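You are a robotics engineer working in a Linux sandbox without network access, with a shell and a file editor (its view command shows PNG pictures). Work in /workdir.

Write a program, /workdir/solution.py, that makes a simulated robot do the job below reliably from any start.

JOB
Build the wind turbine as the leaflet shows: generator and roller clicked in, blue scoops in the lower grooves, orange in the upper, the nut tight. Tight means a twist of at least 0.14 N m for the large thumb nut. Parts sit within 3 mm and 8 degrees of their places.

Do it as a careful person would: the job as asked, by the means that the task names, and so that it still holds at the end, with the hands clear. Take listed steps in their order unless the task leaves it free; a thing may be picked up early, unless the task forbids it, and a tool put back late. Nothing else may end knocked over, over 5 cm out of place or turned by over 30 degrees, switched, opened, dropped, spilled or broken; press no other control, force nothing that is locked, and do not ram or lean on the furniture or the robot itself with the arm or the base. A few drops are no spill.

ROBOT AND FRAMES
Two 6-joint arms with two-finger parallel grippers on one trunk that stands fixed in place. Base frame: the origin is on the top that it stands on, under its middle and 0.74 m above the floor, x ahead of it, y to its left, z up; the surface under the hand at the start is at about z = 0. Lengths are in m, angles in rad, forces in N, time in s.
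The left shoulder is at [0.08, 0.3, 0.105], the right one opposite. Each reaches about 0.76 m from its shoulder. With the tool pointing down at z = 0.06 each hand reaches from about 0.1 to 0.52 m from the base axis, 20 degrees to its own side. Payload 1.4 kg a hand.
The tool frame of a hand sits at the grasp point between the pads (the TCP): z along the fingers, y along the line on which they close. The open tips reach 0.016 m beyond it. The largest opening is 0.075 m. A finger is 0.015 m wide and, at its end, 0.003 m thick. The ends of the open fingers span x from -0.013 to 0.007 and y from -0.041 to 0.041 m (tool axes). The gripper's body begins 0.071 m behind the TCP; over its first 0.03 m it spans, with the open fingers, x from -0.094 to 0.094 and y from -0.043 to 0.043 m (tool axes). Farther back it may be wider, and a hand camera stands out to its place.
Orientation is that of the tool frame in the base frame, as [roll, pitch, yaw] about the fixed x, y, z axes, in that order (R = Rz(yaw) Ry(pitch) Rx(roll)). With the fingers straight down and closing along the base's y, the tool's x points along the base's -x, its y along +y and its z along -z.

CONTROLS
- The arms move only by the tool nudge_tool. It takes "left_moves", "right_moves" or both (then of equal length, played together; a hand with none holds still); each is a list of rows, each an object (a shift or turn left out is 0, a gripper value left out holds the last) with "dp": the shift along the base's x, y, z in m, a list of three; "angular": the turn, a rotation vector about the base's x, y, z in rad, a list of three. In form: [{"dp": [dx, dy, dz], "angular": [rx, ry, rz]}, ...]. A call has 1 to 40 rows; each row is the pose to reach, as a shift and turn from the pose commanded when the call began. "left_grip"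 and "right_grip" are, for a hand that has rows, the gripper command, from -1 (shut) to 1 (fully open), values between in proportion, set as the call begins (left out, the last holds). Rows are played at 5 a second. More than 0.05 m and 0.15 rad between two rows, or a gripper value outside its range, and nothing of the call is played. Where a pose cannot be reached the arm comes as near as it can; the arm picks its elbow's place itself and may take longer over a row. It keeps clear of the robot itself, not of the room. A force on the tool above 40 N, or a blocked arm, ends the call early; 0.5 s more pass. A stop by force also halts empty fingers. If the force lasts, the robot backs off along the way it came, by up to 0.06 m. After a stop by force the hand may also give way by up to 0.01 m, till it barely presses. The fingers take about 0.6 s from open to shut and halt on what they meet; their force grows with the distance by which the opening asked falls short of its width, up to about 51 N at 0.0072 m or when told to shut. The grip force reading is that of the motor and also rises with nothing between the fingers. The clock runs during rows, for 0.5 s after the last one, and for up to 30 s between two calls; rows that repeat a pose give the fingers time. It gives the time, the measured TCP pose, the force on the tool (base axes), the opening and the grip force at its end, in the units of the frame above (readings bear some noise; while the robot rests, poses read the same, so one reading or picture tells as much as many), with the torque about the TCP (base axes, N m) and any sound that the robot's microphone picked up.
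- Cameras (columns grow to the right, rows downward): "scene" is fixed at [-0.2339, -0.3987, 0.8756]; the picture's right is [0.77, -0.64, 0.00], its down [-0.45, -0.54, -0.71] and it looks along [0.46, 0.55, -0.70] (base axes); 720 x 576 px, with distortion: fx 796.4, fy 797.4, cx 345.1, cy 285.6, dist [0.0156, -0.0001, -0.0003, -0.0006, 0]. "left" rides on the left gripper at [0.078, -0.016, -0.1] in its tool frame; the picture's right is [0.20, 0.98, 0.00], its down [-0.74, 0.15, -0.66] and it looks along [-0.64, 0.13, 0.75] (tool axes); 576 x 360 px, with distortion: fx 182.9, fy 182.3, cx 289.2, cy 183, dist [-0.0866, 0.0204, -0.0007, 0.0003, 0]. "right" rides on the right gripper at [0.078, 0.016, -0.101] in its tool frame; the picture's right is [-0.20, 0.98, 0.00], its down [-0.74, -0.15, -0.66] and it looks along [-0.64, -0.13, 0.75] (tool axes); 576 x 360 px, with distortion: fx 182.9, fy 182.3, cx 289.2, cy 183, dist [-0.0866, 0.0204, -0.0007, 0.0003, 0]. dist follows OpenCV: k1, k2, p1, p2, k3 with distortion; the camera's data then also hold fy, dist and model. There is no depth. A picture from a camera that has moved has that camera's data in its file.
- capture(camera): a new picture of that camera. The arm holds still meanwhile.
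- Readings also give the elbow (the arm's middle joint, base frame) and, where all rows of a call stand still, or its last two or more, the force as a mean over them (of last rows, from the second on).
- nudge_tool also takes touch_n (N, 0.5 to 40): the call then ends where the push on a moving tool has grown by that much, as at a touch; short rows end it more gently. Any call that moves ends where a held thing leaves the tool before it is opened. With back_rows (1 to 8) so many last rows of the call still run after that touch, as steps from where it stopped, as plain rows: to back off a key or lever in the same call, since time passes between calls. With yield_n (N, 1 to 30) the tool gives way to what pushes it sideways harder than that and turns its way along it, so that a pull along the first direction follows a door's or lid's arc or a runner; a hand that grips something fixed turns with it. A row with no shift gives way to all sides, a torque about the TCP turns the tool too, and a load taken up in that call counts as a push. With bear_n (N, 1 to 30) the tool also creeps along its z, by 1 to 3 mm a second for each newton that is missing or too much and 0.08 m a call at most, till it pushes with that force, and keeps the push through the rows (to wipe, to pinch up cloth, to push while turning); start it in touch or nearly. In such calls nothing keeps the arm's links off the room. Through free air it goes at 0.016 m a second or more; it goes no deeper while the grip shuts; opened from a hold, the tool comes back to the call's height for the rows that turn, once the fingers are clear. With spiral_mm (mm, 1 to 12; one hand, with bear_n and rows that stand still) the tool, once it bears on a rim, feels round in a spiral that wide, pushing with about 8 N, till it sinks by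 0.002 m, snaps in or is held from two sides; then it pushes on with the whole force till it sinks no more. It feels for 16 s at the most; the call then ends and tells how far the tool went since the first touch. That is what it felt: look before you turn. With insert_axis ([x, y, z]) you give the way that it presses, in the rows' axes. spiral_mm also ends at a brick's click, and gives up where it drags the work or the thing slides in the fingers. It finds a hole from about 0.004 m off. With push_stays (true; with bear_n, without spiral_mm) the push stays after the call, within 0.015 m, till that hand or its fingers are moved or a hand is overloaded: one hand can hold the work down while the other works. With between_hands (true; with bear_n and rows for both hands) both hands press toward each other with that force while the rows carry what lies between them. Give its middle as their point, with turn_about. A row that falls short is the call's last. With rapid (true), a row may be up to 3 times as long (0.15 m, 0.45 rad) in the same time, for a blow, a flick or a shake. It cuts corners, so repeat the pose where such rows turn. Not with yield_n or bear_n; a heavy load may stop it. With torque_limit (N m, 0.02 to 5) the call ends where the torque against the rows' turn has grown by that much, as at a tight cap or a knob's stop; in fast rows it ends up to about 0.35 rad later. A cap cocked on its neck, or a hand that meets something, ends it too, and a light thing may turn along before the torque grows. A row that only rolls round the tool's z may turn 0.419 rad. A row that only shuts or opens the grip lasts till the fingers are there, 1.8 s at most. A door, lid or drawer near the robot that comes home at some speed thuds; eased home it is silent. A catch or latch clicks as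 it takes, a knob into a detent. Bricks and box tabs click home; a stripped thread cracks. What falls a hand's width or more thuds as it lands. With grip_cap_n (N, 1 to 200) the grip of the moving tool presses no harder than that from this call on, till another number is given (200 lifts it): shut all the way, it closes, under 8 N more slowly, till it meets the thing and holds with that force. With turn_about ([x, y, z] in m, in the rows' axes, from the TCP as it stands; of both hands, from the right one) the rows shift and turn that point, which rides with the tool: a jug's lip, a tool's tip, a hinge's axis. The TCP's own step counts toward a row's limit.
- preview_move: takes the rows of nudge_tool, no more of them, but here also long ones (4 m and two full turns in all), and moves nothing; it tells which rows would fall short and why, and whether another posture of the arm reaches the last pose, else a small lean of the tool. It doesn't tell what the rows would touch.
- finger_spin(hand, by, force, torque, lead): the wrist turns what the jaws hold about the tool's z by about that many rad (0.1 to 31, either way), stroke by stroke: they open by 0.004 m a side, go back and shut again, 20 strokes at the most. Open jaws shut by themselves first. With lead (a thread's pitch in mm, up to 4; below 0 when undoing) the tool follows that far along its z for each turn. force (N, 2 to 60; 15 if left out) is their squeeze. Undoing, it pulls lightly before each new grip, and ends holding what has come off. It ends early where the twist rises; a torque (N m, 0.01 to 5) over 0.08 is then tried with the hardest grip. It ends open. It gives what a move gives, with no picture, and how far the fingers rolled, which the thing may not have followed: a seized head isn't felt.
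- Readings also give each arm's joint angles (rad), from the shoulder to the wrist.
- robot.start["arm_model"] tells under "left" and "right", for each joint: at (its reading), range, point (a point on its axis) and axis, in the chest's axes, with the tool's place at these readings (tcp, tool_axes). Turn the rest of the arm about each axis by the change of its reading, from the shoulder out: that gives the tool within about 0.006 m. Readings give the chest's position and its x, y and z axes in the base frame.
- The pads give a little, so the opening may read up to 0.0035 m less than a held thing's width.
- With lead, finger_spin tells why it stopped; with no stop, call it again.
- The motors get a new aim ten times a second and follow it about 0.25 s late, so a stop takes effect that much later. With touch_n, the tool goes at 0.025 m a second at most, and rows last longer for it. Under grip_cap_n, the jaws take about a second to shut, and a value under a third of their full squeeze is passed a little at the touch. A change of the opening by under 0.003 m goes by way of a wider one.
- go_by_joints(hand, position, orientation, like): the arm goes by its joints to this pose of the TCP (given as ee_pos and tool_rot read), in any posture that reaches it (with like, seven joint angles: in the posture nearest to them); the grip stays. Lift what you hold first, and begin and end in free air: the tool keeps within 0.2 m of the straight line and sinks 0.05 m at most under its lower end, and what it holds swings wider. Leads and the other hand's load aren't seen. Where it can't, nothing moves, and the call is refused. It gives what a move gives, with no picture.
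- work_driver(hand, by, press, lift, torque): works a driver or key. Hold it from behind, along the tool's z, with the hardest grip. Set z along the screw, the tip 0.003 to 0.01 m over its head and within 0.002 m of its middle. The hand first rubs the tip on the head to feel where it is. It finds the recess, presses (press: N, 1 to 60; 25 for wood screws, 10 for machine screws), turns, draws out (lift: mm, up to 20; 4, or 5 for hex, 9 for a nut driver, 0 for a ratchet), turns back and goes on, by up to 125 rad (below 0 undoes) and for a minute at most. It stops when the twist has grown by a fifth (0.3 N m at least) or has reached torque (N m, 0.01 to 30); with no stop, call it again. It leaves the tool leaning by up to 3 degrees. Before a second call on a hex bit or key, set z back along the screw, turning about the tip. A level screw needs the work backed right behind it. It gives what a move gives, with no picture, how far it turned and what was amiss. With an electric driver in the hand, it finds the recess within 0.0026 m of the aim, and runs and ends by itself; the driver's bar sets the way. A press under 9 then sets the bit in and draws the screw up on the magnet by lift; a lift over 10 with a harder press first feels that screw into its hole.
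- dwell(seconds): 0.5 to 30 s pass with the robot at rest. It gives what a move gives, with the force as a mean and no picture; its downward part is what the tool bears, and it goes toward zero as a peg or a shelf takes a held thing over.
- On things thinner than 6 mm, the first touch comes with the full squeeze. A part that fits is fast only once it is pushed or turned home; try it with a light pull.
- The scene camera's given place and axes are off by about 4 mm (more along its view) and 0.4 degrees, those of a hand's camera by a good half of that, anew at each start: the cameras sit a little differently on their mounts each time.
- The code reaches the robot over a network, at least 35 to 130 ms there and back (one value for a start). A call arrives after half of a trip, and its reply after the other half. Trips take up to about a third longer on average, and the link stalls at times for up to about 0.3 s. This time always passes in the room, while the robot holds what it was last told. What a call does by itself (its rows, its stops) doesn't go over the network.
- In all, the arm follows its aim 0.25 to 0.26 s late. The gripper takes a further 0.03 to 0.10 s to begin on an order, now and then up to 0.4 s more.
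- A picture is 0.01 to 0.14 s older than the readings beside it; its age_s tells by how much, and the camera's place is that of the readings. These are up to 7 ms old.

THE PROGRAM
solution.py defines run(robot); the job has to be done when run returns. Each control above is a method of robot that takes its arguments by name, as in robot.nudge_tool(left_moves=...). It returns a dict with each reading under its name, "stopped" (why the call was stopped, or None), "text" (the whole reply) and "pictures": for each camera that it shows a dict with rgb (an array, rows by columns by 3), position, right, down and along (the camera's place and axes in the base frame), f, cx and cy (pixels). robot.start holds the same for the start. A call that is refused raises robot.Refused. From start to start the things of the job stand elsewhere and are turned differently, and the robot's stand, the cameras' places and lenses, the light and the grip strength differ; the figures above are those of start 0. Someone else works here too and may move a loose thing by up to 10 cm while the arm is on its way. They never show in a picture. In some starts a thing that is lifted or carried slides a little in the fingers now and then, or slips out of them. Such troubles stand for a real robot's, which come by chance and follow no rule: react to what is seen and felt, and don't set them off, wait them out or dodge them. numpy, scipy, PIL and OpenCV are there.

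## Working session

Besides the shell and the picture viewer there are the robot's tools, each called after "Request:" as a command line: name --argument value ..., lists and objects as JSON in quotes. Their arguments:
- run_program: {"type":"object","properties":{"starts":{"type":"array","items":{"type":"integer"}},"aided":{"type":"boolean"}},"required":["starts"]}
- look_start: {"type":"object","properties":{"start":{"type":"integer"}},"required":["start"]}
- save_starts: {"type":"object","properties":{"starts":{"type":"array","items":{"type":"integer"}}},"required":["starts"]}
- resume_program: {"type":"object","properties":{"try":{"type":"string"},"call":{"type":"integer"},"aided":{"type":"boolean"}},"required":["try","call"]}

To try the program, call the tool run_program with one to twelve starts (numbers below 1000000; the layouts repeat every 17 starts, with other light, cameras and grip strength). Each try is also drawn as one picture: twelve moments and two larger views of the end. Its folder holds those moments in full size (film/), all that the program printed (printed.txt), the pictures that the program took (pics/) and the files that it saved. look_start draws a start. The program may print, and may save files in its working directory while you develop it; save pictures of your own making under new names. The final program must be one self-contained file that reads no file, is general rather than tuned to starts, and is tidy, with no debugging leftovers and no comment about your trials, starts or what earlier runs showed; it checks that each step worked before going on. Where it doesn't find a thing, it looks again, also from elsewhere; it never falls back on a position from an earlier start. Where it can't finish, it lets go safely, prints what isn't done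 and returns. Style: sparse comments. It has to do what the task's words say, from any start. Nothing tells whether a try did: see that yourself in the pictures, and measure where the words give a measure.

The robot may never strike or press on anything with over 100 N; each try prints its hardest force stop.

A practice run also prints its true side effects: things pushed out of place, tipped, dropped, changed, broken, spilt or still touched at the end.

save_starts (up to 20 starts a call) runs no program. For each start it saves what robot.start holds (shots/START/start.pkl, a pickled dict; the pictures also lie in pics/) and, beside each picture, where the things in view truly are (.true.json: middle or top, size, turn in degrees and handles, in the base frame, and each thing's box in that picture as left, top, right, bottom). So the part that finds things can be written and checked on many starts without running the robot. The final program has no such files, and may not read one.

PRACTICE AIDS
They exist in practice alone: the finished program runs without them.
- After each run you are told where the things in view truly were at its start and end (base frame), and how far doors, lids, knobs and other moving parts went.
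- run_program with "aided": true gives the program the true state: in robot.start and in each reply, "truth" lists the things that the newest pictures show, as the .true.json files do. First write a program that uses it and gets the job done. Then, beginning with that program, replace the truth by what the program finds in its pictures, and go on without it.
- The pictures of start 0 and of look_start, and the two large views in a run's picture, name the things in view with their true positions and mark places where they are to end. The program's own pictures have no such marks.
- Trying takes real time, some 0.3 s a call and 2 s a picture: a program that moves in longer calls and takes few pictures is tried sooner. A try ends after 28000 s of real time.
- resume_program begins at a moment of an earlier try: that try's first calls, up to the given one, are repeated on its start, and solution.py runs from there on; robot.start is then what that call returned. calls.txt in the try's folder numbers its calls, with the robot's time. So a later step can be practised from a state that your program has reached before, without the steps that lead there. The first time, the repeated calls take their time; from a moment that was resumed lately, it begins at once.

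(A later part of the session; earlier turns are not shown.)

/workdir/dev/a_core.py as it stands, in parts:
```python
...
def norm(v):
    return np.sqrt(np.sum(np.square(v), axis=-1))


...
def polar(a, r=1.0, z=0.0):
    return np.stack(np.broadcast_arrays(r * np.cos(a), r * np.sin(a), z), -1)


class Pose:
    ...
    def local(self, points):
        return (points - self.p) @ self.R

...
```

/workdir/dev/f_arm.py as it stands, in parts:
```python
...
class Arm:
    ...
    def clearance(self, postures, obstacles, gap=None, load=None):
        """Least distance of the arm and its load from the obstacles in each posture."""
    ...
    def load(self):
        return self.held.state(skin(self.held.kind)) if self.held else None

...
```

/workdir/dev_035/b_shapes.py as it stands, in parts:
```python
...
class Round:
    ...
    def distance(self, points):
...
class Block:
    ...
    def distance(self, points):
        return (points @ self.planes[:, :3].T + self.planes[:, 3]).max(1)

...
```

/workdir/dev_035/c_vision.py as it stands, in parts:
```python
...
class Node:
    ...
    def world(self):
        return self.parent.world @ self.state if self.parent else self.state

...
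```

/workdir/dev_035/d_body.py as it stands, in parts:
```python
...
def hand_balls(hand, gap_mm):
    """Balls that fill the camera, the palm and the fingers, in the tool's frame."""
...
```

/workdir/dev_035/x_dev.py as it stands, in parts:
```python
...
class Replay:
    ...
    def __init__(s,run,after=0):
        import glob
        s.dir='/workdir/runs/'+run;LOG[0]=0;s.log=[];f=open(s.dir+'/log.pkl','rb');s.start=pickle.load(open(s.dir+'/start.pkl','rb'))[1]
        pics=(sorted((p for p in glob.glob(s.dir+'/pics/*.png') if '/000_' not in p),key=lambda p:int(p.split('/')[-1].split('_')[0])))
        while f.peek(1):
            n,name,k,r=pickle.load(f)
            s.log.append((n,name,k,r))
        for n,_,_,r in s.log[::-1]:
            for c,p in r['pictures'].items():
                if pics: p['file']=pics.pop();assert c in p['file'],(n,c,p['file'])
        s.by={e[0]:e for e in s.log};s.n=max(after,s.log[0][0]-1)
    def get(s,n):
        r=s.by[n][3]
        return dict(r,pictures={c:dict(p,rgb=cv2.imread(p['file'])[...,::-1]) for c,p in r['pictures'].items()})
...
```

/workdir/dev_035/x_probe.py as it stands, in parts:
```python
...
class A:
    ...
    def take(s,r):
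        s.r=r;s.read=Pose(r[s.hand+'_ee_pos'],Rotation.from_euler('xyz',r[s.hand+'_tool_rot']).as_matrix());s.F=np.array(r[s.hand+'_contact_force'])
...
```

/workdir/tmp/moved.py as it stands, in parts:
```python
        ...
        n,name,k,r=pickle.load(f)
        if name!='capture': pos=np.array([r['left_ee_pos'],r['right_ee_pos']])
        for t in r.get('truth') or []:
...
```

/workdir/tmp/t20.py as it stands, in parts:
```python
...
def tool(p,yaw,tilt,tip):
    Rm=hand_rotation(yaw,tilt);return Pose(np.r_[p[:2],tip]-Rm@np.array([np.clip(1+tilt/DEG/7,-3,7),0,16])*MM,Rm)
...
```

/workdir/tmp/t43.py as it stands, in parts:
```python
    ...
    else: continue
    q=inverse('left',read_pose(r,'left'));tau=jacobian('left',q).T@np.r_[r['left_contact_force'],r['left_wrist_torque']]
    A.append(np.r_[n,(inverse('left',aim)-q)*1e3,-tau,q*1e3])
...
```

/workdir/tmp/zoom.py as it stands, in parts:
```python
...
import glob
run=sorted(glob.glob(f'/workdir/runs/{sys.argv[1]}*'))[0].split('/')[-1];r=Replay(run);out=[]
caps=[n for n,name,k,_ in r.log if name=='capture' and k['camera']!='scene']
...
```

```bash
cd /workdir && cat tmp/mont.py tmp/zoom.py; cat > tmp/tr.py <<'EOF'
"""python3 tmp/tr.py run name n0 n1: truth of the named things above the table"""
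import pickle,sys,numpy as np
run,names,a,b=sys.argv[1],sys.argv[2].split(','),int(sys.argv[3]),int(sys.argv[4])
f=open('/workdir/runs/'+run+'/log.pkl','rb')
while f.peek(1):
    n,name,k,r=pickle.load(f)
    if a<=n<=b and name!='capture':
        g=[t for t in r.get('truth') or [] if any(x in t['name'] for x in names) and (t['centre'][2]>.04 or np.linalg.norm(np.subtract(t['centre'],r['left_ee_pos']))<.06)]
        print(n,name[:2],*(np.array(r['left_ee_pos'])*1e3).round(1),'F',*r['left_contact_force'],round(r['left_finger_gap']*1e3,1),*[f"| {t['name'][-5:]} {' '.join(str(round(v*1e3)) for v in t['centre'])} y{t['yaw']:.0f} t{t['tilt']}" for t in g])
EOF
python3 tmp/tr.py 036_start15 blue,plate 276 300; python3 tmp/mont.py 036_start15 277 280 283 298
```

```text
import sys,glob
from PIL import Image,ImageDraw
run=sorted(glob.glob(f'/workdir/runs/{sys.argv[1]}*'))[0];ns=sys.argv[2:];C=min(len(ns),3)
have=[int(f[-10:-6]) for f in glob.glob(run+'/v*_h.jpg')];S=420
o=Image.new('RGB',(S*C,S*((len(ns)+2)//3)))
for k,n in enumerate(ns):
    n=min(have,key=lambda h:abs(h-int(n)))
    a=Image.open(f'{run}/v{n:04d}_h.jpg');o.paste(a.crop((390,260,770,640)).resize((S,S),Image.LANCZOS),(k%3*S,k//3*S));ImageDraw.Draw(o).text((k%3*S+4,k//3*S+4),str(n),fill='yellow')
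o.save('/workdir/tmp/a.png')
import sys;sys.path.insert(0,'/workdir/dev')
from x_dev import *
import glob
run=sorted(glob.glob(f'/workdir/runs/{sys.argv[1]}*'))[0].split('/')[-1];r=Replay(run);out=[]
caps=[n for n,name,k,_ in r.log if name=='capture' and k['camera']!='scene']
W=int(os.environ.get('W',45));G=float(os.environ.get('G',.55))
for n in sys.argv[2:]:
    n=min(caps,key=lambda c:abs(c-int(n)));im=list(r.get(n)['pictures'].values())[0]['rgb'][::-1,::-1]
    c=im[205-W:205+W,285-W:285+W];c=(255*(cv2.resize(c,(420,420),interpolation=cv2.INTER_CUBIC)/255.)**G).astype(np.uint8)
    cv2.putText(c,str(n),(4,14),0,.5,(255,255,0));out.append(c)
while len(out)%3: out.append(out[0]*0)
cv2.imwrite('/workdir/tmp/a.png',np.vstack([np.hstack(out[i:i+3]) for i in range(0,len(out),3)])[...,::-1])
276 nu 236.9 251.8 83.6 F 0.9 0.8 -2.7 4.0 | scoop 315 282 87 y148 t0 | scoop 249 246 47 y156 t1 | plate 345 275 86 y-91 t0
278 nu 338.0 213.5 132.8 F -1.0 1.7 -1.8 4.0 | scoop 315 282 87 y148 t0 | scoop 340 231 101 y-99 t4 | plate 345 275 86 y-91 t0
279 nu 348.0 216.5 135.7 F -0.2 0.3 0.9 4.0 | scoop 315 282 87 y148 t0 | scoop 352 234 104 y-94 t2 | plate 345 275 86 y-91 t0
282 nu 349.7 229.1 130.3 F 1.7 -2.6 1.8 4.0 | scoop 315 282 87 y148 t0 | scoop 353 245 98 y-94 t2 | plate 345 275 86 y-91 t0
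284 go 350.1 229.4 130.0 F -1.5 -0.2 1.5 4.0 | scoop 315 282 87 y148 t0 | scoop 353 246 98 y-93 t2 | plate 345 275 86 y-91 t0
285 go 351.2 229.6 129.3 F -3.9 0.0 -0.5 4.0 | scoop 315 282 87 y148 t0 | scoop 354 246 98 y-93 t2 | plate 345 275 86 y-91 t0
286 go 351.9 229.4 128.9 F -1.0 -1.4 3.3 4.0 | scoop 315 282 87 y148 t0 | scoop 355 246 97 y-93 t2 | plate 345 275 86 y-91 t0
287 go 351.9 228.9 128.2 F -0.3 0.2 3.7 4.0 | scoop 315 282 87 y148 t0 | scoop 355 246 97 y-93 t2 | plate 345 275 86 y-91 t0
288 go 351.0 229.5 126.1 F 1.7 -1.8 2.4 4.0 | scoop 315 282 87 y148 t0 | scoop 354 246 94 y-93 t2 | plate 345 275 86 y-91 t0
289 go 351.3 229.1 125.9 F 0.9 -0.6 1.9 4.0 | scoop 315 282 87 y148 t0 | scoop 354 246 94 y-93 t2 | plate 345 275 86 y-91 t0
290 go 351.2 228.8 124.9 F 1.0 -0.8 4.4 4.0 | scoop 315 282 87 y148 t0 | scoop 355 246 93 y-93 t2 | plate 345 275 86 y-91 t0
291 go 351.6 228.9 124.6 F -1.5 -0.3 4.7 4.0 | scoop 315 282 87 y149 t1 | scoop 355 246 93 y-93 t2 | plate 345 275 86 y-90 t1
292 go 351.6 227.9 123.6 F -0.5 0.6 4.0 4.0 | scoop 315 282 87 y149 t1 | scoop 355 246 92 y-93 t2 | plate 345 275 86 y-90 t1
293 go 352.0 227.5 123.2 F -0.4 -0.6 7.5 4.0 | scoop 315 282 87 y149 t1 | scoop 356 246 92 y-93 t2 | plate 345 275 86 y-90 t1
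294 go 352.6 228.3 123.0 F 1.0 -1.6 8.3 4.0 | scoop 315 282 87 y150 t1 | scoop 356 246 92 y-93 t3 | plate 345 275 86 y-89 t1
295 go 353.0 228.7 122.8 F 0.7 -3.1 9.6 4.0 | scoop 315 281 87 y150 t1 | scoop 356 246 92 y-93 t3 | plate 345 275 86 y-89 t1
296 nu 352.8 227.7 129.2 F -3.5 0.3 -3.0 4.0 | scoop 314 282 87 y151 t0 | scoop 356 244 97 y-93 t2 | plate 345 275 86 y-89 t0
297 nu 350.8 228.4 131.4 F -3.3 4.4 -4.0 4.0 | scoop 314 282 87 y151 t0 | scoop 354 245 99 y-93 t2 | plate 345 275 86 y-89 t0
299 go 350.6 227.5 130.9 F -0.7 1.9 -0.9 4.0 | scoop 314 282 87 y151 t0 | scoop 354 245 99 y-93 t2 | plate 345 275 86 y-89 t0
300 go 350.1 227.2 130.3 F 0.7 0.3 2.2 4.0 | scoop 314 282 87 y151 t0 | scoop 353 245 99 y-93 t2 | plate 345 275 86 y-89 t0
```

View /workdir/tmp/a.png

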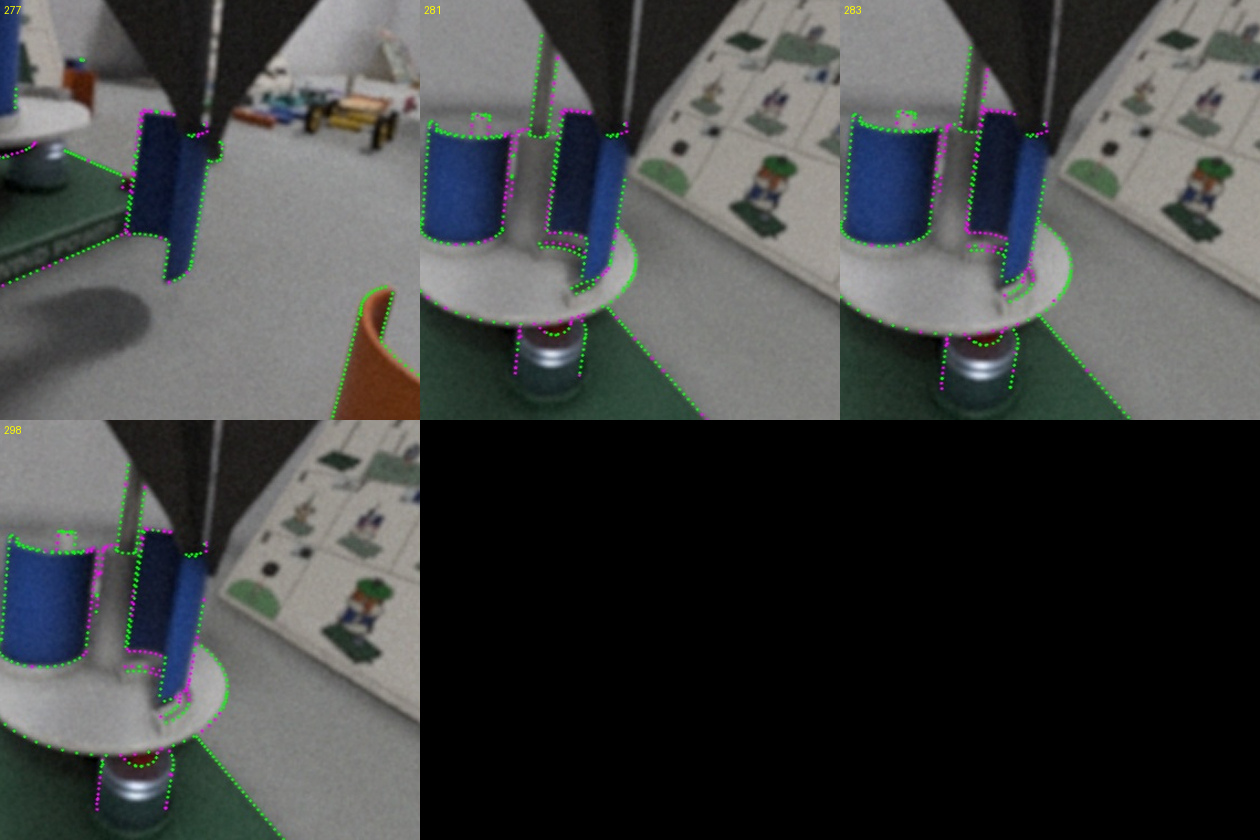

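```bash
cd /workdir && cat > tmp/sc.py <<'EOF'
import sys,glob,re,numpy as np
rows=[]
for f in sorted(sum((glob.glob(f'/workdir/runs/{a}*/v.txt') for a in sys.argv[2:]),[])):
    cur=None
    for l in open(f):
        m=re.match(r'plan (\w+) .* tilt (\d+) arc (-?\d+) spot None',l)
        if m:
            cur=dict(run=f.split('/')[-2].replace('start',''),kind=m[1],tilt=int(m[2]),arc=int(m[3]),n=0,seat='',slid='')
            if m[1] in sys.argv[1].split(','): rows.append(cur)
        if not cur: continue
        if l.startswith('closed'): cur['gap']=l.split()[-1]
        if l.startswith('slid'): cur['slid']='slid'
        m=re.match(r'\[(\d+)\] \w+ lined .*err (.*) \| foot.*tilt (\d+)',l)
        if m and not cur['n']: cur['err']=m[2];cur['t']=m[3];cur['call']=m[1]
        if ' entered ' in l: cur['n']+=1
        m=re.match(r'.*done \w+ est (\S+) (\S+)',l)
        if m: cur['seat']=round(np.degrees(np.arctan2(float(m[2]),float(m[1])))/30)*30;cur=None
for r in sorted(rows,key=lambda r:(r['kind'],str(r['seat']),r['tilt'],r['arc'])):
    if r['n']: print(r['run'],r.get('call'),r['kind'][:3],r['seat'],'t',r['tilt'],'a',r['arc'],'g',r['gap'],'e',r.get('err'),'T',r.get('t'),'X'*(r['n']-1),r['slid'])
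EOF
python3 tmp/sc.py blue,orange 035 036
```

```text
036_15 283 blu  t 40 a -36 g 4.0 e -1.5 -2.1 1.1 T 2 XXXXXXX 
035_4 290 blu -90 t 7 a 18 g 4.8 e -0.4 0.3 0.3 T 1  
035_5 318 blu -90 t 7 a 18 g 4.3 e -0.6 -0.1 0.5 T 1  
035_6 291 blu -90 t 7 a 18 g 4.2 e -0.2 0.4 -0.2 T 0  slid
036_1 294 blu -90 t 7 a 18 g 4.0 e -0.5 -0.7 -3.1 T 0  slid
036_12 314 blu -90 t 7 a 18 g 4.1 e 0.1 0.2 -0.3 T 0  
036_14 302 blu -90 t 7 a 18 g 4.2 e -0.3 0.5 0.3 T 0  
036_8 302 blu -90 t 7 a 18 g 4.7 e -0.9 0 -0.1 T 2  slid
036_9 445 blu -90 t 7 a 18 g 4.2 e 0.2 0.4 0 T 0  
036_11 380 blu -90 t 40 a -36 g 3.7 e -0.3 0.4 0.3 T 0  
036_7 288 blu -90 t 40 a -36 g 3.8 e -0.5 -0.4 1.1 T 1  
036_15 417 blu -90 t 40 a -21 g 5.0 e -0.6 -1.1 0.3 T 2  
036_16 251 blu -90 t 40 a -21 g 3.9 e -0.7 -1.6 0.5 T 2  
036_16 331 blu 150 t 0 a 8 g 4.8 e -0.2 0.4 1.4 T 2  
035_6 253 blu 150 t 40 a -21 g 4.0 e -0.5 0.4 0.1 T 0  
036_14 406 blu 150 t 40 a -21 g 4.6 e -0.4 0.2 0.1 T 1  
036_3 270 blu 150 t 40 a -21 g 3.9 e -0.1 0.5 0.2 T 1  
035_4 359 blu 150 t 40 a -6 g 4.1 e -2.1 1.2 0.7 T 0 X 
036_11 299 blu 150 t 40 a -6 g 3.7 e 0.2 -0.4 0.5 T 0  
036_7 247 blu 150 t 40 a -6 g 2.4 e -1.5 -0.1 1.1 T 1  
036_8 261 blu 150 t 40 a -6 g 4.3 e 0.1 -0.2 0.3 T 1  
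035_5 278 blu 150 t 40 a 9 g 4.0 e 0.2 0.5 0.3 T 1  
036_1 258 blu 150 t 40 a 9 g 4.0 e -0.5 -0.1 0.6 T 0  
036_12 275 blu 150 t 40 a 9 g 3.8 e -0.5 -0.1 -0.3 T 1  
036_9 302 blu 150 t 40 a 9 g 3.8 e -0.9 0.6 1 T 0  
036_15 245 blu 150 t 40 a 24 g 4.0 e -0.8 0.1 0.4 T 0  
035_4 438 blu 30 t 7 a 18 g 3.7 e -0.2 -0.3 1.1 T 0  
035_5 389 blu 30 t 7 a 18 g 4.7 e 0.2 0.8 1.2 T 1  
035_6 332 blu 30 t 7 a 18 g 4.2 e 0.3 0.2 -0 T 0  
036_1 333 blu 30 t 7 a 18 g 4.4 e 0.4 -0 0.5 T 1 XX 
036_11 338 blu 30 t 7 a 18 g 4.4 e -0.5 0.7 0.2 T 1  
036_12 382 blu 30 t 7 a 18 g 4.3 e -0.2 -0.5 1.1 T 0  
036_14 340 blu 30 t 7 a 18 g 4.2 e -0.2 -0.1 0.5 T 1  
036_16 291 blu 30 t 7 a 18 g 4.4 e -0.6 -0.3 0.8 T 1  
036_7 355 blu 30 t 7 a 18 g 3.8 e -0.4 -0.5 0.3 T 0  
036_8 340 blu 30 t 7 a 18 g 4.3 e 0.8 -0.3 -0.8 T 1 XX 
036_9 369 blu 30 t 7 a 18 g 3.8 e -0.1 0.1 -0.4 T 0  
036_3 308 blu 30 t 40 a 39 g 3.4 e 0.1 0.1 1 T 1  
036_15 487 blu 60 t 7 a 18 g 4.6 e 0.1 -0.7 0.9 T 0  
036_8 498 ora  t 40 a 9 g 4.0 e 0 -0.5 0.5 T 0 XXXXXXX 
035_4 639 ora -150 t 30 a -29 g 3.7 e -1 0.7 0.2 T 1  
035_5 476 ora -150 t 30 a -29 g 5.3 e 0.4 0.3 0.1 T 1  
035_6 422 ora -150 t 30 a -29 g 4.0 e 0.3 -0.1 0.2 T 0  
036_14 485 ora -150 t 30 a -29 g 3.8 e -0.2 0.1 -0 T 0  
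036_7 439 ora -150 t 30 a -29 g 4.2 e 0.6 -0.1 0.1 T 0  
036_1 444 ora -150 t 30 a -14 g 3.6 e -0.3 0.7 0.1 T 0  
036_11 574 ora -150 t 30 a -14 g 3.7 e -0.1 0.8 0.6 T 1  
036_12 467 ora -150 t 30 a -14 g 3.6 e -0.9 -0.4 -0.1 T 1  
036_16 519 ora -150 t 30 a -14 g 3.7 e 0.5 -0.1 -0.2 T 1  
036_15 572 ora -150 t 30 a 1 g 4.0 e -0.8 -1.1 0.7 T 0  
036_9 566 ora -150 t 40 a -36 g 3.5 e -0.8 0.7 -0.2 T 1  
036_7 478 ora -30 t 20 a -23 g 3.8 e 0.3 -0.4 0.4 T 0  
036_12 544 ora -30 t 20 a 7 g 3.5 e -0.4 -0.2 0.4 T 0  
036_8 456 ora -30 t 20 a 7 g 3.6 e 0.6 0.3 -0.1 T 0  
036_16 450 ora -30 t 20 a 22 g 3.7 e -0.7 -0.1 0.4 T 0  
036_14 562 ora -30 t 20 a 37 g 3.4 e -0.2 -0.5 1 T 0  
036_15 606 ora -30 t 20 a 37 g 4.6 e -0.7 0.4 0.9 T 0  
036_11 464 ora -30 t 30 a -46 g 3.7 e 0.4 0.4 0 T 1  
035_4 565 ora -30 t 30 a -31 g 4.1 e 0.5 -0.3 -0.2 T 0  
035_5 555 ora -30 t 30 a -31 g 4.0 e 0.8 -0.5 -0.2 T 1  
035_6 460 ora -30 t 30 a -31 g 3.6 e 0.2 0 -0.5 T 1  
036_1 517 ora -30 t 30 a -31 g 3.8 e 0.5 0.8 0.4 T 0  
036_9 525 ora -30 t 30 a -31 g 3.8 e 0.3 -0.8 -0.3 T 0  
036_8 639 ora 120 t 52 a 42 g 3.2 e -0.8 -0.5 0.5 T 0  
036_15 673 ora 90 t 30 a -46 g 3.6 e -0.1 0.1 -0.1 T 0  
036_16 411 ora 90 t 30 a -31 g 3.7 e -0.2 -0.8 0.3 T 1  
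035_4 527 ora 90 t 30 a 16 g 4.1 e 0.5 0.5 -0.4 T 1  
035_5 517 ora 90 t 30 a 16 g 4.0 e 0.2 -0.1 -0.4 T 1  
036_7 548 ora 90 t 30 a 16 g 3.8 e 0.3 -1.2 -0.5 T 0  
036_1 481 ora 90 t 30 a 31 g 3.6 e 0.1 -0.6 -0.7 T 0  
036_12 507 ora 90 t 30 a 31 g 3.5 e 0.2 -0 -0.6 T 1  
035_6 499 ora 90 t 40 a -54 g 4.4 e 0.6 0.1 -0.3 T 1  
036_14 524 ora 90 t 40 a 24 g 3.4 e -0.5 -0.1 0.4 T 0  
036_11 503 ora 90 t 40 a 39 g 3.4 e -0.6 -0.3 0 T 0  
036_9 602 ora 90 t 52 a 27 g 2.9 e -0.2 -0.2 0.5 T 1  
```

```bash
cd /workdir && python3 tmp/tr.py 036_start8 orange,plate 470 512 | sed 's/| plate 345 225 86[^|]*//' | awk 'NR<8 || NR>19'; python3 tmp/tr.py 036_start8 orange 600 624 | sed 's/| scoop 37. 22. 143[^|]*//'; python3 tmp/mont.py 036_start8 456 478 496 498 512 603
```

```text
470 go 376.4 224.8 174.9 F 4.9 -0.9 6.7 3.6 | plate 345 225 142 y-151 t1 | scoop 375 218 142 y-30 t0
471 go 376.4 224.5 174.9 F 3.8 -0.9 7.7 3.6 | plate 345 225 142 y-151 t1 | scoop 375 218 142 y-30 t0
472 go 376.4 224.6 174.7 F 4.2 0.2 9.1 3.6 | plate 345 225 142 y-151 t1 | scoop 375 218 142 y-30 t0
473 go 376.3 224.9 174.2 F 1.1 -0.4 9.1 3.6 | plate 345 225 142 y-151 t1 | scoop 376 218 142 y-30 t0
474 go 376.3 224.8 173.9 F 1.7 0.3 13.1 3.6 | plate 345 225 142 y-151 t1 | scoop 376 218 142 y-30 t1
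475 nu 375.9 225.5 170.8 F -1.2 0.5 1.2 9.4 | plate 345 225 141 y-150 t0 | scoop 375 219 142 y-28 t0
476 nu 375.9 225.4 192.2 F -5.2 1.5 -5.0 9.4 | plate 345 225 142 y-150 t0 | scoop 375 219 143 y-28 t0
497 nu 330.7 191.5 187.6 F -2.4 3.3 -2.8 4.0 | plate 345 225 142 y-130 t0 | scoop 326 199 154 y-143 t0 | scoop 376 228 143 y-10 t0
499 go 330.9 192.3 187.6 F -0.7 0.1 1.5 4.0 | plate 345 225 142 y-130 t0 | scoop 327 200 155 y-142 t0 | scoop 376 228 143 y-10 t0
500 go 329.8 193.1 185.0 F 3.3 -4.6 3.4 4.0 | plate 345 225 142 y-130 t0 | scoop 325 201 152 y-142 t1 | scoop 376 228 143 y-10 t0
501 go 330.9 192.9 184.7 F -1.9 1.7 -1.5 4.0 | plate 345 225 142 y-130 t0 | scoop 326 200 152 y-142 t0 | scoop 376 228 143 y-10 t0
502 go 330.7 192.5 184.8 F 1.7 -0.4 3.5 4.0 | plate 345 225 142 y-130 t0 | scoop 327 200 152 y-142 t0 | scoop 376 228 143 y-10 t0
503 go 331.3 192.3 183.4 F 0.2 -1.8 2.2 4.0 | plate 345 225 142 y-130 t0 | scoop 327 200 150 y-142 t0 | scoop 376 228 143 y-10 t0
504 go 331.2 192.0 182.3 F 0.0 0.6 1.9 4.0 | plate 345 225 142 y-130 t0 | scoop 327 200 149 y-142 t0 | scoop 376 228 143 y-10 t0
505 go 332.1 192.7 181.5 F 1.3 -2.6 3.1 4.0 | plate 345 225 142 y-129 t1 | scoop 328 200 148 y-142 t0 | scoop 376 229 143 y-9 t1
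506 go 332.4 192.4 181.3 F 2.2 -2.4 6.5 4.0 | plate 345 225 142 y-129 t1 | scoop 329 201 148 y-142 t1 | scoop 376 229 143 y-9 t1
507 go 332.1 192.3 181.1 F 1.2 -2.9 7.1 4.0 | plate 345 225 142 y-129 t1 | scoop 329 201 148 y-142 t1 | scoop 376 229 143 y-9 t1
508 go 331.6 191.7 181.1 F 2.9 -2.1 7.8 4.0 | plate 345 225 142 y-129 t1 | scoop 329 201 148 y-142 t1 | scoop 376 229 143 y-9 t1
509 go 331.4 191.9 180.9 F 1.6 -3.1 9.2 4.0 | plate 345 225 142 y-129 t1 | scoop 328 201 148 y-142 t2 | scoop 376 229 143 y-9 t1
510 nu 331.8 191.7 186.0 F -3.4 2.9 -4.6 4.0 | plate 345 225 142 y-129 t0 | scoop 328 200 153 y-142 t1 | scoop 376 229 143 y-9 t0
511 nu 329.3 192.4 187.8 F -0.6 -1.1 -3.0 4.0 | plate 345 225 142 y-129 t0 | scoop 325 200 155 y-143 t1 | scoop 376 229 143 y-9 t0
600 nu 331.5 191.4 187.9 F -3.7 3.6 -4.1 4.0 | scoop 328 201 155 y-143 t2 | scoop 376 232 143 y-4 t0
601 nu 464.6 389.8 79.8 F 0.1 0.4 2.3 4.0 | scoop 468 397 47 y-180 t1 | scoop 376 232 143 y-4 t0
604 nu 465.4 389.3 63.8 F -1.1 -0.1 2.3 4.0 | scoop 470 396 31 y180 t1 | scoop 376 232 143 y-4 t0
605 go 465.8 390.0 63.1 F -1.7 -0.4 3.4 4.0 | scoop 470 396 30 y179 t1 | scoop 376 232 143 y-4 t0
606 go 466.5 389.1 61.8 F -0.2 0.7 3.0 4.0 | scoop 471 396 29 y179 t1 | scoop 376 232 143 y-4 t0
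607 go 465.9 389.4 60.4 F 1.3 -0.3 2.6 4.0 | scoop 470 396 27 y179 t1 | scoop 376 232 143 y-4 t0
608 go 466.6 389.5 59.1 F -3.1 -1.7 1.4 4.0 | scoop 471 396 26 y179 t1 | scoop 376 232 143 y-4 t0
609 go 467.0 389.6 59.3 F -0.2 0.9 4.4 4.0 | scoop 471 396 26 y179 t1 | scoop 376 232 143 y-4 t0
610 go 468.4 389.5 59.1 F 2.8 1.6 4.9 4.0 | scoop 473 397 26 y179 t1 | scoop 376 232 143 y-4 t0
611 go 468.3 390.0 59.2 F 3.6 0.6 5.0 4.0 | scoop 473 397 26 y179 t2 | scoop 376 232 143 y-4 t0
612 go 467.9 389.9 59.2 F 2.8 1.2 5.3 4.0 | scoop 473 397 27 y179 t2 | scoop 376 232 143 y-4 t0
613 go 467.5 389.6 59.1 F 2.9 0.8 3.7 4.0 | scoop 473 397 27 y179 t3 | scoop 376 232 143 y-4 t0
614 go 467.1 389.2 59.1 F 4.0 1.0 5.1 4.0 | scoop 473 397 27 y179 t3 | scoop 376 232 143 y-4 t0
615 go 466.3 389.3 59.4 F 5.3 1.2 4.2 4.0 | scoop 473 397 27 y179 t3 | scoop 376 232 143 y-4 t0
616 go 466.1 389.4 59.3 F 4.8 2.6 4.3 4.0 | scoop 473 397 27 y179 t4 | scoop 376 232 143 y-4 t0
617 go 465.6 389.2 59.3 F 5.2 1.0 4.5 4.0 | scoop 472 396 27 y179 t4 | scoop 376 232 143 y-4 t0
618 go 464.7 389.0 59.2 F 5.7 1.2 3.5 4.0 | scoop 472 396 27 y179 t5 | scoop 376 232 143 y-4 t0
619 go 464.5 388.4 59.0 F 5.5 1.9 4.6 4.0 | scoop 472 396 27 y179 t5 | scoop 376 232 143 y-4 t0
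620 go 463.4 388.9 59.1 F 6.3 -0.3 4.7 4.0 | scoop 471 396 27 y179 t5 | scoop 376 232 143 y-4 t0
621 go 463.0 388.7 58.9 F 4.6 1.3 6.3 4.0 | scoop 471 396 27 y179 t6 | scoop 376 232 143 y-4 t0
622 nu 450.7 385.2 49.3 F -0.3 -0.6 1.4 18.0 | scoop 461 390 29 y174 t26 | scoop 376 232 143 y-4 t0
623 nu 451.9 384.5 81.5 F 0.2 0.3 -3.7 18.0 | scoop 376 232 143 y-4 t0
```

View /workdir/tmp/a.png

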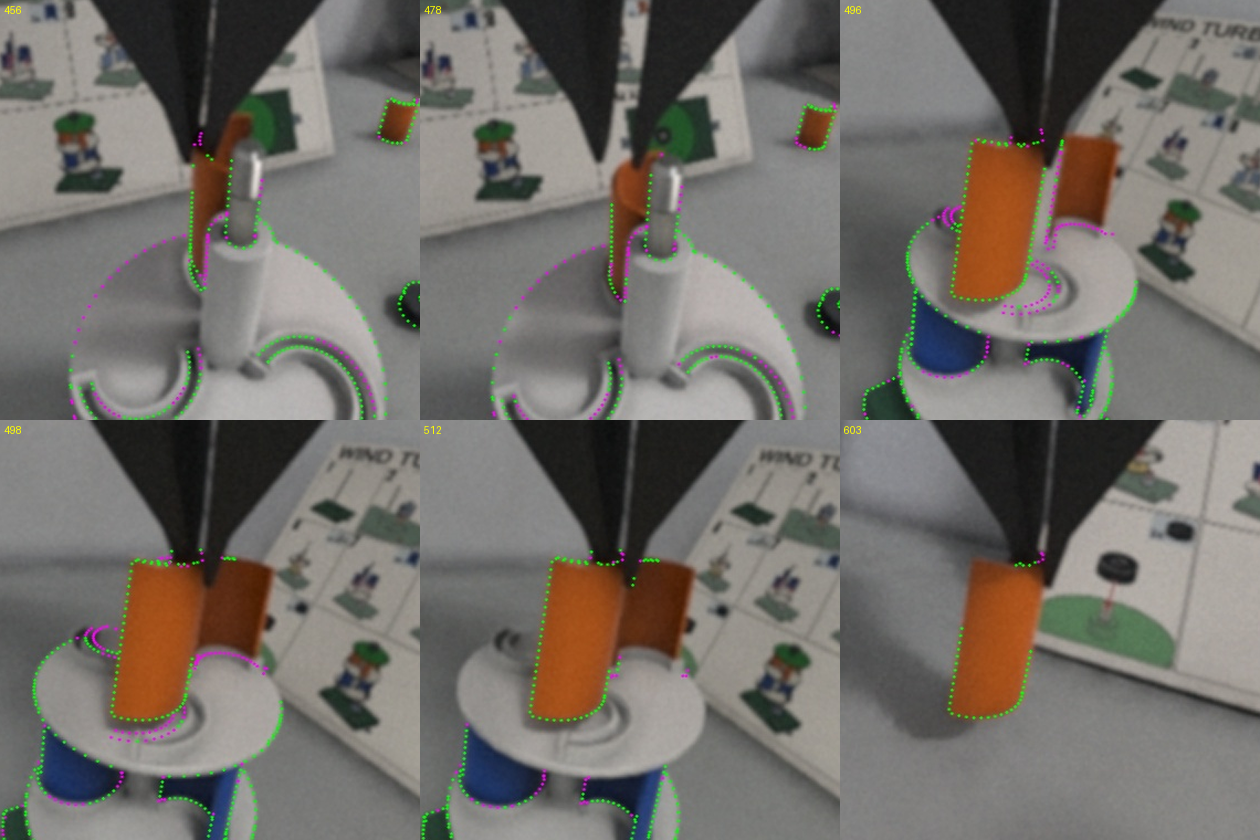

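```bash
cd /workdir && python3 tmp/tr.py 036_start8 orange,plate 476 497 | sed 's/| plate 345 225 86[^|]*//' | grep -v " go "; cat > tmp/spin.py <<'EOF'
"""jumps in the yaw of plates on the shaft"""
import pickle,sys,glob,numpy as np
for run in sorted(sum((glob.glob('/workdir/runs/'+a+'*') for a in sys.argv[1:]),[])):
    f=open(run+'/log.pkl','rb');last={};out=[];gap=0
    while f.peek(1):
        n,name,k,r=pickle.load(f)
        if name!='capture': gap=r['left_finger_gap'];what=f"{name[:2]}{len(k.get('left_moves',[]))}"
        for t in r.get('truth') or []:
            z=round(t['centre'][2]*1e3) if 'centre' in t else 0
            if t['name']=='rotor plate' and (abs(z-86)<2 or abs(z-142)<2):
                key=z>100
                if key in last and abs((t['yaw']-last[key][0]+60)%120-60)>=3: out.append(f"{'LU'[key]}{last[key][1]}-{n}:{what}:g{gap*1e3:.0f}:{(t['yaw']-last[key][0]+60)%120-60:+.0f}")
                last[key]=(t['yaw'],n)
    print(run.split('/')[-1],*out,'end',[(v[0]+90+60*k+60)%120-60 for k,v in last.items()])
EOF
python3 tmp/spin.py 035 036
```

```text
476 nu 375.9 225.4 192.2 F -5.2 1.5 -5.0 9.4 | plate 345 225 142 y-150 t0 | scoop 375 219 143 y-28 t0
479 nu 269.2 219.2 81.9 F 1.6 -2.7 2.1 9.4 | plate 345 225 142 y-150 t0 | scoop 274 225 26 y162 t0 | scoop 375 219 143 y-28 t0
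480 nu 269.0 217.9 81.6 F -1.0 1.3 2.6 18.4 | plate 345 225 142 y-150 t0 | scoop 274 225 26 y162 t0 | scoop 375 219 143 y-28 t0
483 nu 267.6 219.8 65.3 F 0.2 -1.4 2.7 18.4 | plate 345 225 142 y-150 t0 | scoop 274 225 26 y162 t0 | scoop 375 219 143 y-28 t0
491 nu 268.1 219.1 59.3 F -5.1 0.0 2.9 4.0 | plate 345 225 142 y-150 t0 | scoop 275 225 26 y153 t2 | scoop 375 219 143 y-28 t0
492 nu 267.2 218.8 79.7 F -1.0 -0.4 -3.9 4.0 | plate 345 225 142 y-130 t0 | scoop 274 225 46 y153 t2 | scoop 377 232 144 y-9 t8
494 nu 312.1 191.1 191.5 F -1.8 3.3 -4.3 4.0 | plate 345 225 142 y-130 t0 | scoop 309 200 158 y-150 t2 | scoop 376 228 143 y-10 t0
497 nu 330.7 191.5 187.6 F -2.4 3.3 -2.8 4.0 | plate 345 225 142 y-130 t0 | scoop 326 199 154 y-143 t0 | scoop 376 228 143 y-10 t0
035_start1 end []
035_start4 end [-2.0, -2.0]
035_start5 L295-296:nu3:g10:-4 end [-5.0, 2.0]
035_start6 end [-3.0, 0.0]
036_start1 end [-1.0, -1.0]
036_start10 end []
036_start11 L373-374:nu40:g4:+3 end [5.0, 1.0]
036_start12 U521-522:nu3:g9:-5 end [-1.0, -6.0]
036_start13 end []
036_start14 end [2.0, -1.0]
036_start15 U585-586:nu3:g10:-6 end [14.0, -4.0]
036_start16 L267-268:nu3:g10:-4 end [3.0, 0.0]
036_start3 L318-319:go0:g3:-3 end [-3.0]
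036_start7 end [1.0, 1.0]
036_start8 U491-492:nu4:g4:+20 U655-656:nu3:g10:-7 end [-1.0, 17.0]
036_start9 end [-1.0, 0.0]
```

```bash
cd /workdir && python3 - <<'EOF'
import sys;sys.path.insert(0,'dev')
from x_dev import *
r=Replay('036_start8');cell=load(r,'036_start8/state_s10');a=cell.arms[0]
for n in (479,483,491,492):
    cell.take(r.get(n));print(n,r.get(n)['time'],a.tool.world.p*1e3,a.tool.world.yaw/DEG,[ (t.kind,round(a.clearance([a.tool.angles],[t])[0]*1e3)) for t in cell.fitted[4:]+[cell.base]], a.camera.world.p*1e3)
f=[r.get(n)['pictures'] for n in (482,495,496,484,493)]
ims=[p['scene']['rgb'][60:330,100:420] for p in f if 'scene' in p]
cv2.imwrite('tmp/a.png',cv2.resize(np.hstack(ims),None,fx=2,fy=2,interpolation=cv2.INTER_CUBIC)[...,::-1])
EOF
```

```text
479 621.5 [273.52 226.23  80.57] 167.44377228213912 [('plate', 13), ('blue', 13), ('blue', 13), ('blue', 13), ('plate', 10), ('orange', 13), ('base', 13)] [152.66 236.24 107.36]
483 626.6 [272.36 226.76  64.03] 160.16312736696176 [('plate', 2), ('blue', 2), ('blue', 2), ('blue', 2), ('plate', 2), ('orange', 2), ('base', 2)] [153.61 251.99  90.23]
491 634.7 [272.97 226.12  58.02] 160.35540751541845 [('plate', 4), ('blue', 4), ('blue', 4), ('blue', 4), ('plate', 4), ('orange', 4), ('base', 4)] [154.27 251.58  84.26]
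492 636.1 [271.79 225.78  78.41] 160.30327472106345 [('plate', 2), ('blue', 2), ('blue', 2), ('blue', 2), ('plate', 2), ('orange', 2), ('base', 2)] [153.17 251.57 104.67]
```

View /workdir/tmp/a.png

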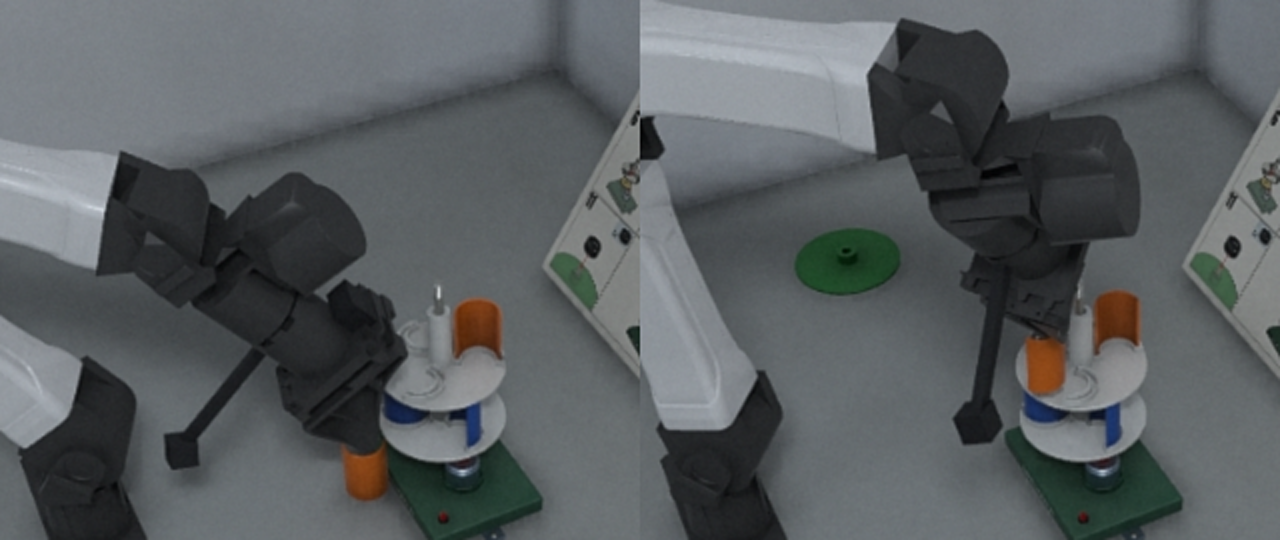

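```bash
cd /workdir && python3 - <<'EOF'
import sys;sys.path.insert(0,'dev')
from x_dev import *
r=Replay('036_start8');cell=load(r,'036_start8/state_s10');a=cell.arms[0];pl=cell.fitted[8]
for n in (479,483,491,492):
    cell.take(r.get(n));c,rad=hand_balls('left',round(a.gap*1e3));d=pl.shape.solids[0].distance(pl.world.local(a.tool.world(c)))-rad
    rim=a.tool.world.local(pl.world(polar(np.linspace(0,6.28,200),.052,.002)))
    print(n,round(d.min()*1e3,1),c[d.argmin()]*1e3,min(s.distance(f.state.local(rim)).min() for f in a.fingers for s in f.shape.solids)*1e3)
EOF
python3 tmp/sc.py bearing,generator 035 036; W=30 python3 tmp/zoom.py 036_start11 104 112 116
```

```text
479 9.7 [-30.   10.5 -25. ] 8.451982499298785
483 8.4 [-36.  18. -38.] 7.317819567805271
491 9.0 [-44.  14. -50.] 7.289732189340273
492 10.9 [-30.   8. -25.] 8.560392185919472
035_4 149 bea -120 t 45 a 24 g 21.1 e -1 0.5 0.6 T 1 X 
036_13 114 bea -120 t 45 a 84 g 20.8 e -0 -0.4 -0.1 T 1  
036_14 175 bea -60 t 45 a 12 g 20.5 e 0.4 -0.3 0.3 T 1  
036_8 112 bea -60 t 45 a 72 g 20.9 e -2.4 0.4 0.9 T 1 X 
036_15 118 bea -90 t 45 a 48 g 20.8 e -0.6 -0.7 -0 T 1  
036_11 116 bea 0 t 45 a 12 g 20.7 e -1.3 0.3 0 T 1 XXXX 
036_12 148 bea 0 t 45 a 60 g 20.9 e -0 0.3 0.1 T 0  
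036_7 127 bea 120 t 45 a 24 g 20.6 e -0 0.2 0.1 T 0  
036_16 112 bea 120 t 45 a 180 g 20.5 e -0.7 -0.8 0 T 1 X 
036_3 145 bea 60 t 40 a 36 g 20.4 e 1.4 -0.4 0.3 T 1  
035_5 137 bea 60 t 40 a 60 g 20.8 e 0.4 -0.5 0.4 T 1  
036_9 175 bea 60 t 45 a -36 g 20.8 e -0.2 -0.6 0.6 T 0  
035_6 123 bea 90 t 45 a 24 g 21.0 e -0.4 -0.2 0 T 1  
036_1 115 bea 90 t 45 a 84 g 20.5 e -0.6 -0.7 -0.1 T 2 X 
035_1 36 gen  t 10 a -168 g 26.8 e 0.9 -0.6 -0.3 T 1  
036_13 35 gen -90 t 0 a -132 g 26.6 e -0.1 0.2 0.7 T 1  
036_9 64 gen -90 t 0 a -120 g 26.9 e -0.4 -0.6 0.2 T 1  
035_4 35 gen -90 t 0 a -96 g 26.6 e -0.1 0.5 0.1 T 0  
036_14 101 gen -90 t 0 a -96 g 27.0 e -0.2 -0.2 -0.2 T 1  
036_8 36 gen -90 t 0 a -48 g 26.6 e 0 0.1 0.1 T 1  
036_15 35 gen -90 t 0 a -36 g 26.4 e 0.3 -0.4 0.7 T 0  
035_6 41 gen -90 t 0 a -24 g 26.7 e -0.3 -0.2 0.6 T 1  
036_7 34 gen -90 t 0 a -24 g 26.9 e 0.2 -0.3 0.5 T 1 X 
036_16 35 gen -90 t 0 a -12 g 26.5 e 0.5 -0.2 -0 T 0  
036_3 71 gen -90 t 0 a 84 g 26.7 e -0.3 -0.4 0.1 T 0  
036_10 61 gen -90 t 0 a 120 g 26.8 e 0.2 0.2 -0.3 T 0  
036_1 35 gen -90 t 0 a 132 g 26.4 e 0.1 0.3 0.2 T 0  
036_12 38 gen -90 t 0 a 144 g 26.7 e -0.4 -0.2 -0.1 T 0  
036_11 35 gen -90 t 0 a 168 g 26.9 e 0.1 -0.1 0.7 T 1  
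035_5 35 gen -90 t 10 a -108 g 26.7 e 0.4 -0 -0.7 T 1  
```

View /workdir/tmp/a.png

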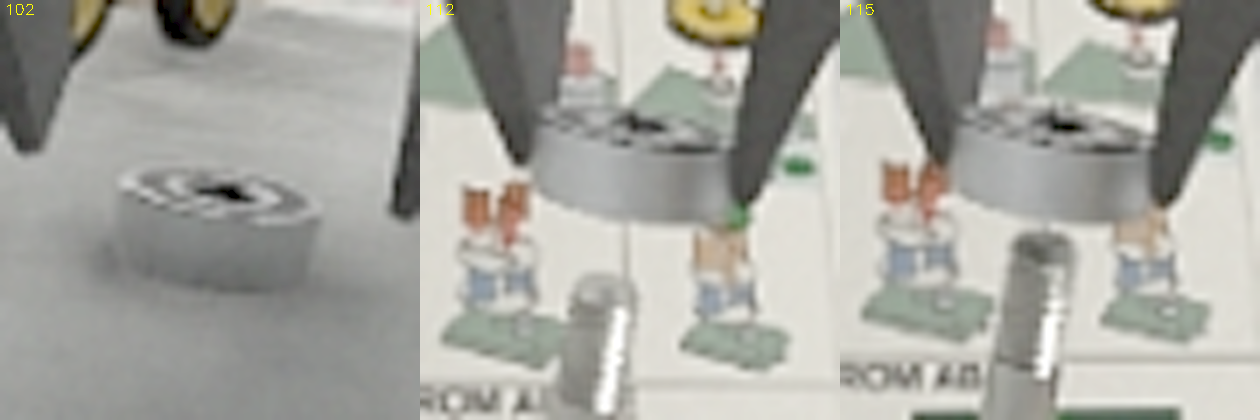

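```bash
cd /workdir && cat > tmp/lead.py <<'EOF'
import pickle,sys,glob,numpy as np
np.set_printoptions(precision=1,suppress=True,linewidth=200)
free=[];touch=[];lat=[];first=[]
for run in sorted(sum((glob.glob('/workdir/runs/'+a+'*') for a in sys.argv[1:]),[])):
    f=open(run+'/log.pkl','rb');cur=[]
    while f.peek(1):
        n,name,k,r=pickle.load(f)
        if name=='go_by_joints': h=k['hand'];cur.append(np.r_[(np.subtract(k['position'],r[h+'_ee_pos']))*1e3,r[h+'_contact_force'][2]])
        else:
            if len(cur)>6:
                c=np.array(cur);d=c[:4,2].min()-c[4:,2];F=c[4:,3]-c[:4,3].max()
                if F.max()<2: free.append(d.max());lat.append(np.linalg.norm(c[:,:2]-c[3:,:2].mean(0),axis=1).max());first.append(np.r_[c[:5,2]-np.median(c[4:,2]),np.median(c[4:,2]),np.linalg.norm(c[:,:2],axis=1).max()])
                elif F[-1]>5: touch.append((d[-1],F[-1],np.linalg.norm(c[-1,:2])))
            cur=[]
P=(5,25,50,75,95,100)
print(len(free),np.percentile(free,P),np.percentile(lat,P));print(len(touch),np.percentile(touch,P,axis=0).T);print(np.percentile(first,P,axis=0).T)
EOF
python3 tmp/lead.py 035 036
```

```text
82 [-0.8 -0.4 -0.1  0.3  0.7  1.6] [0.4 0.6 0.7 0.9 1.4 4.4]
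139 [[ 0.4  1.4  1.9  2.7  3.7 14.8]
 [ 5.2  5.6  6.2  6.9  7.8  9.1]
 [ 0.7  1.5  1.8  2.1  2.6 13.3]]
[[-1.  -0.3  0.   0.4  1.4  3.7]
 [-1.3 -0.7 -0.1  0.3  0.7  2. ]
 [-1.3 -0.5 -0.1  0.3  0.6  1.1]
 [-0.9 -0.4  0.   0.4  0.8  1.6]
 [-0.7 -0.2  0.   0.2  0.8  1.2]
 [-1.6  0.2  1.3  1.8  2.3  2.8]
 [ 2.2  2.5  2.9  3.3  3.8  4.9]]
```

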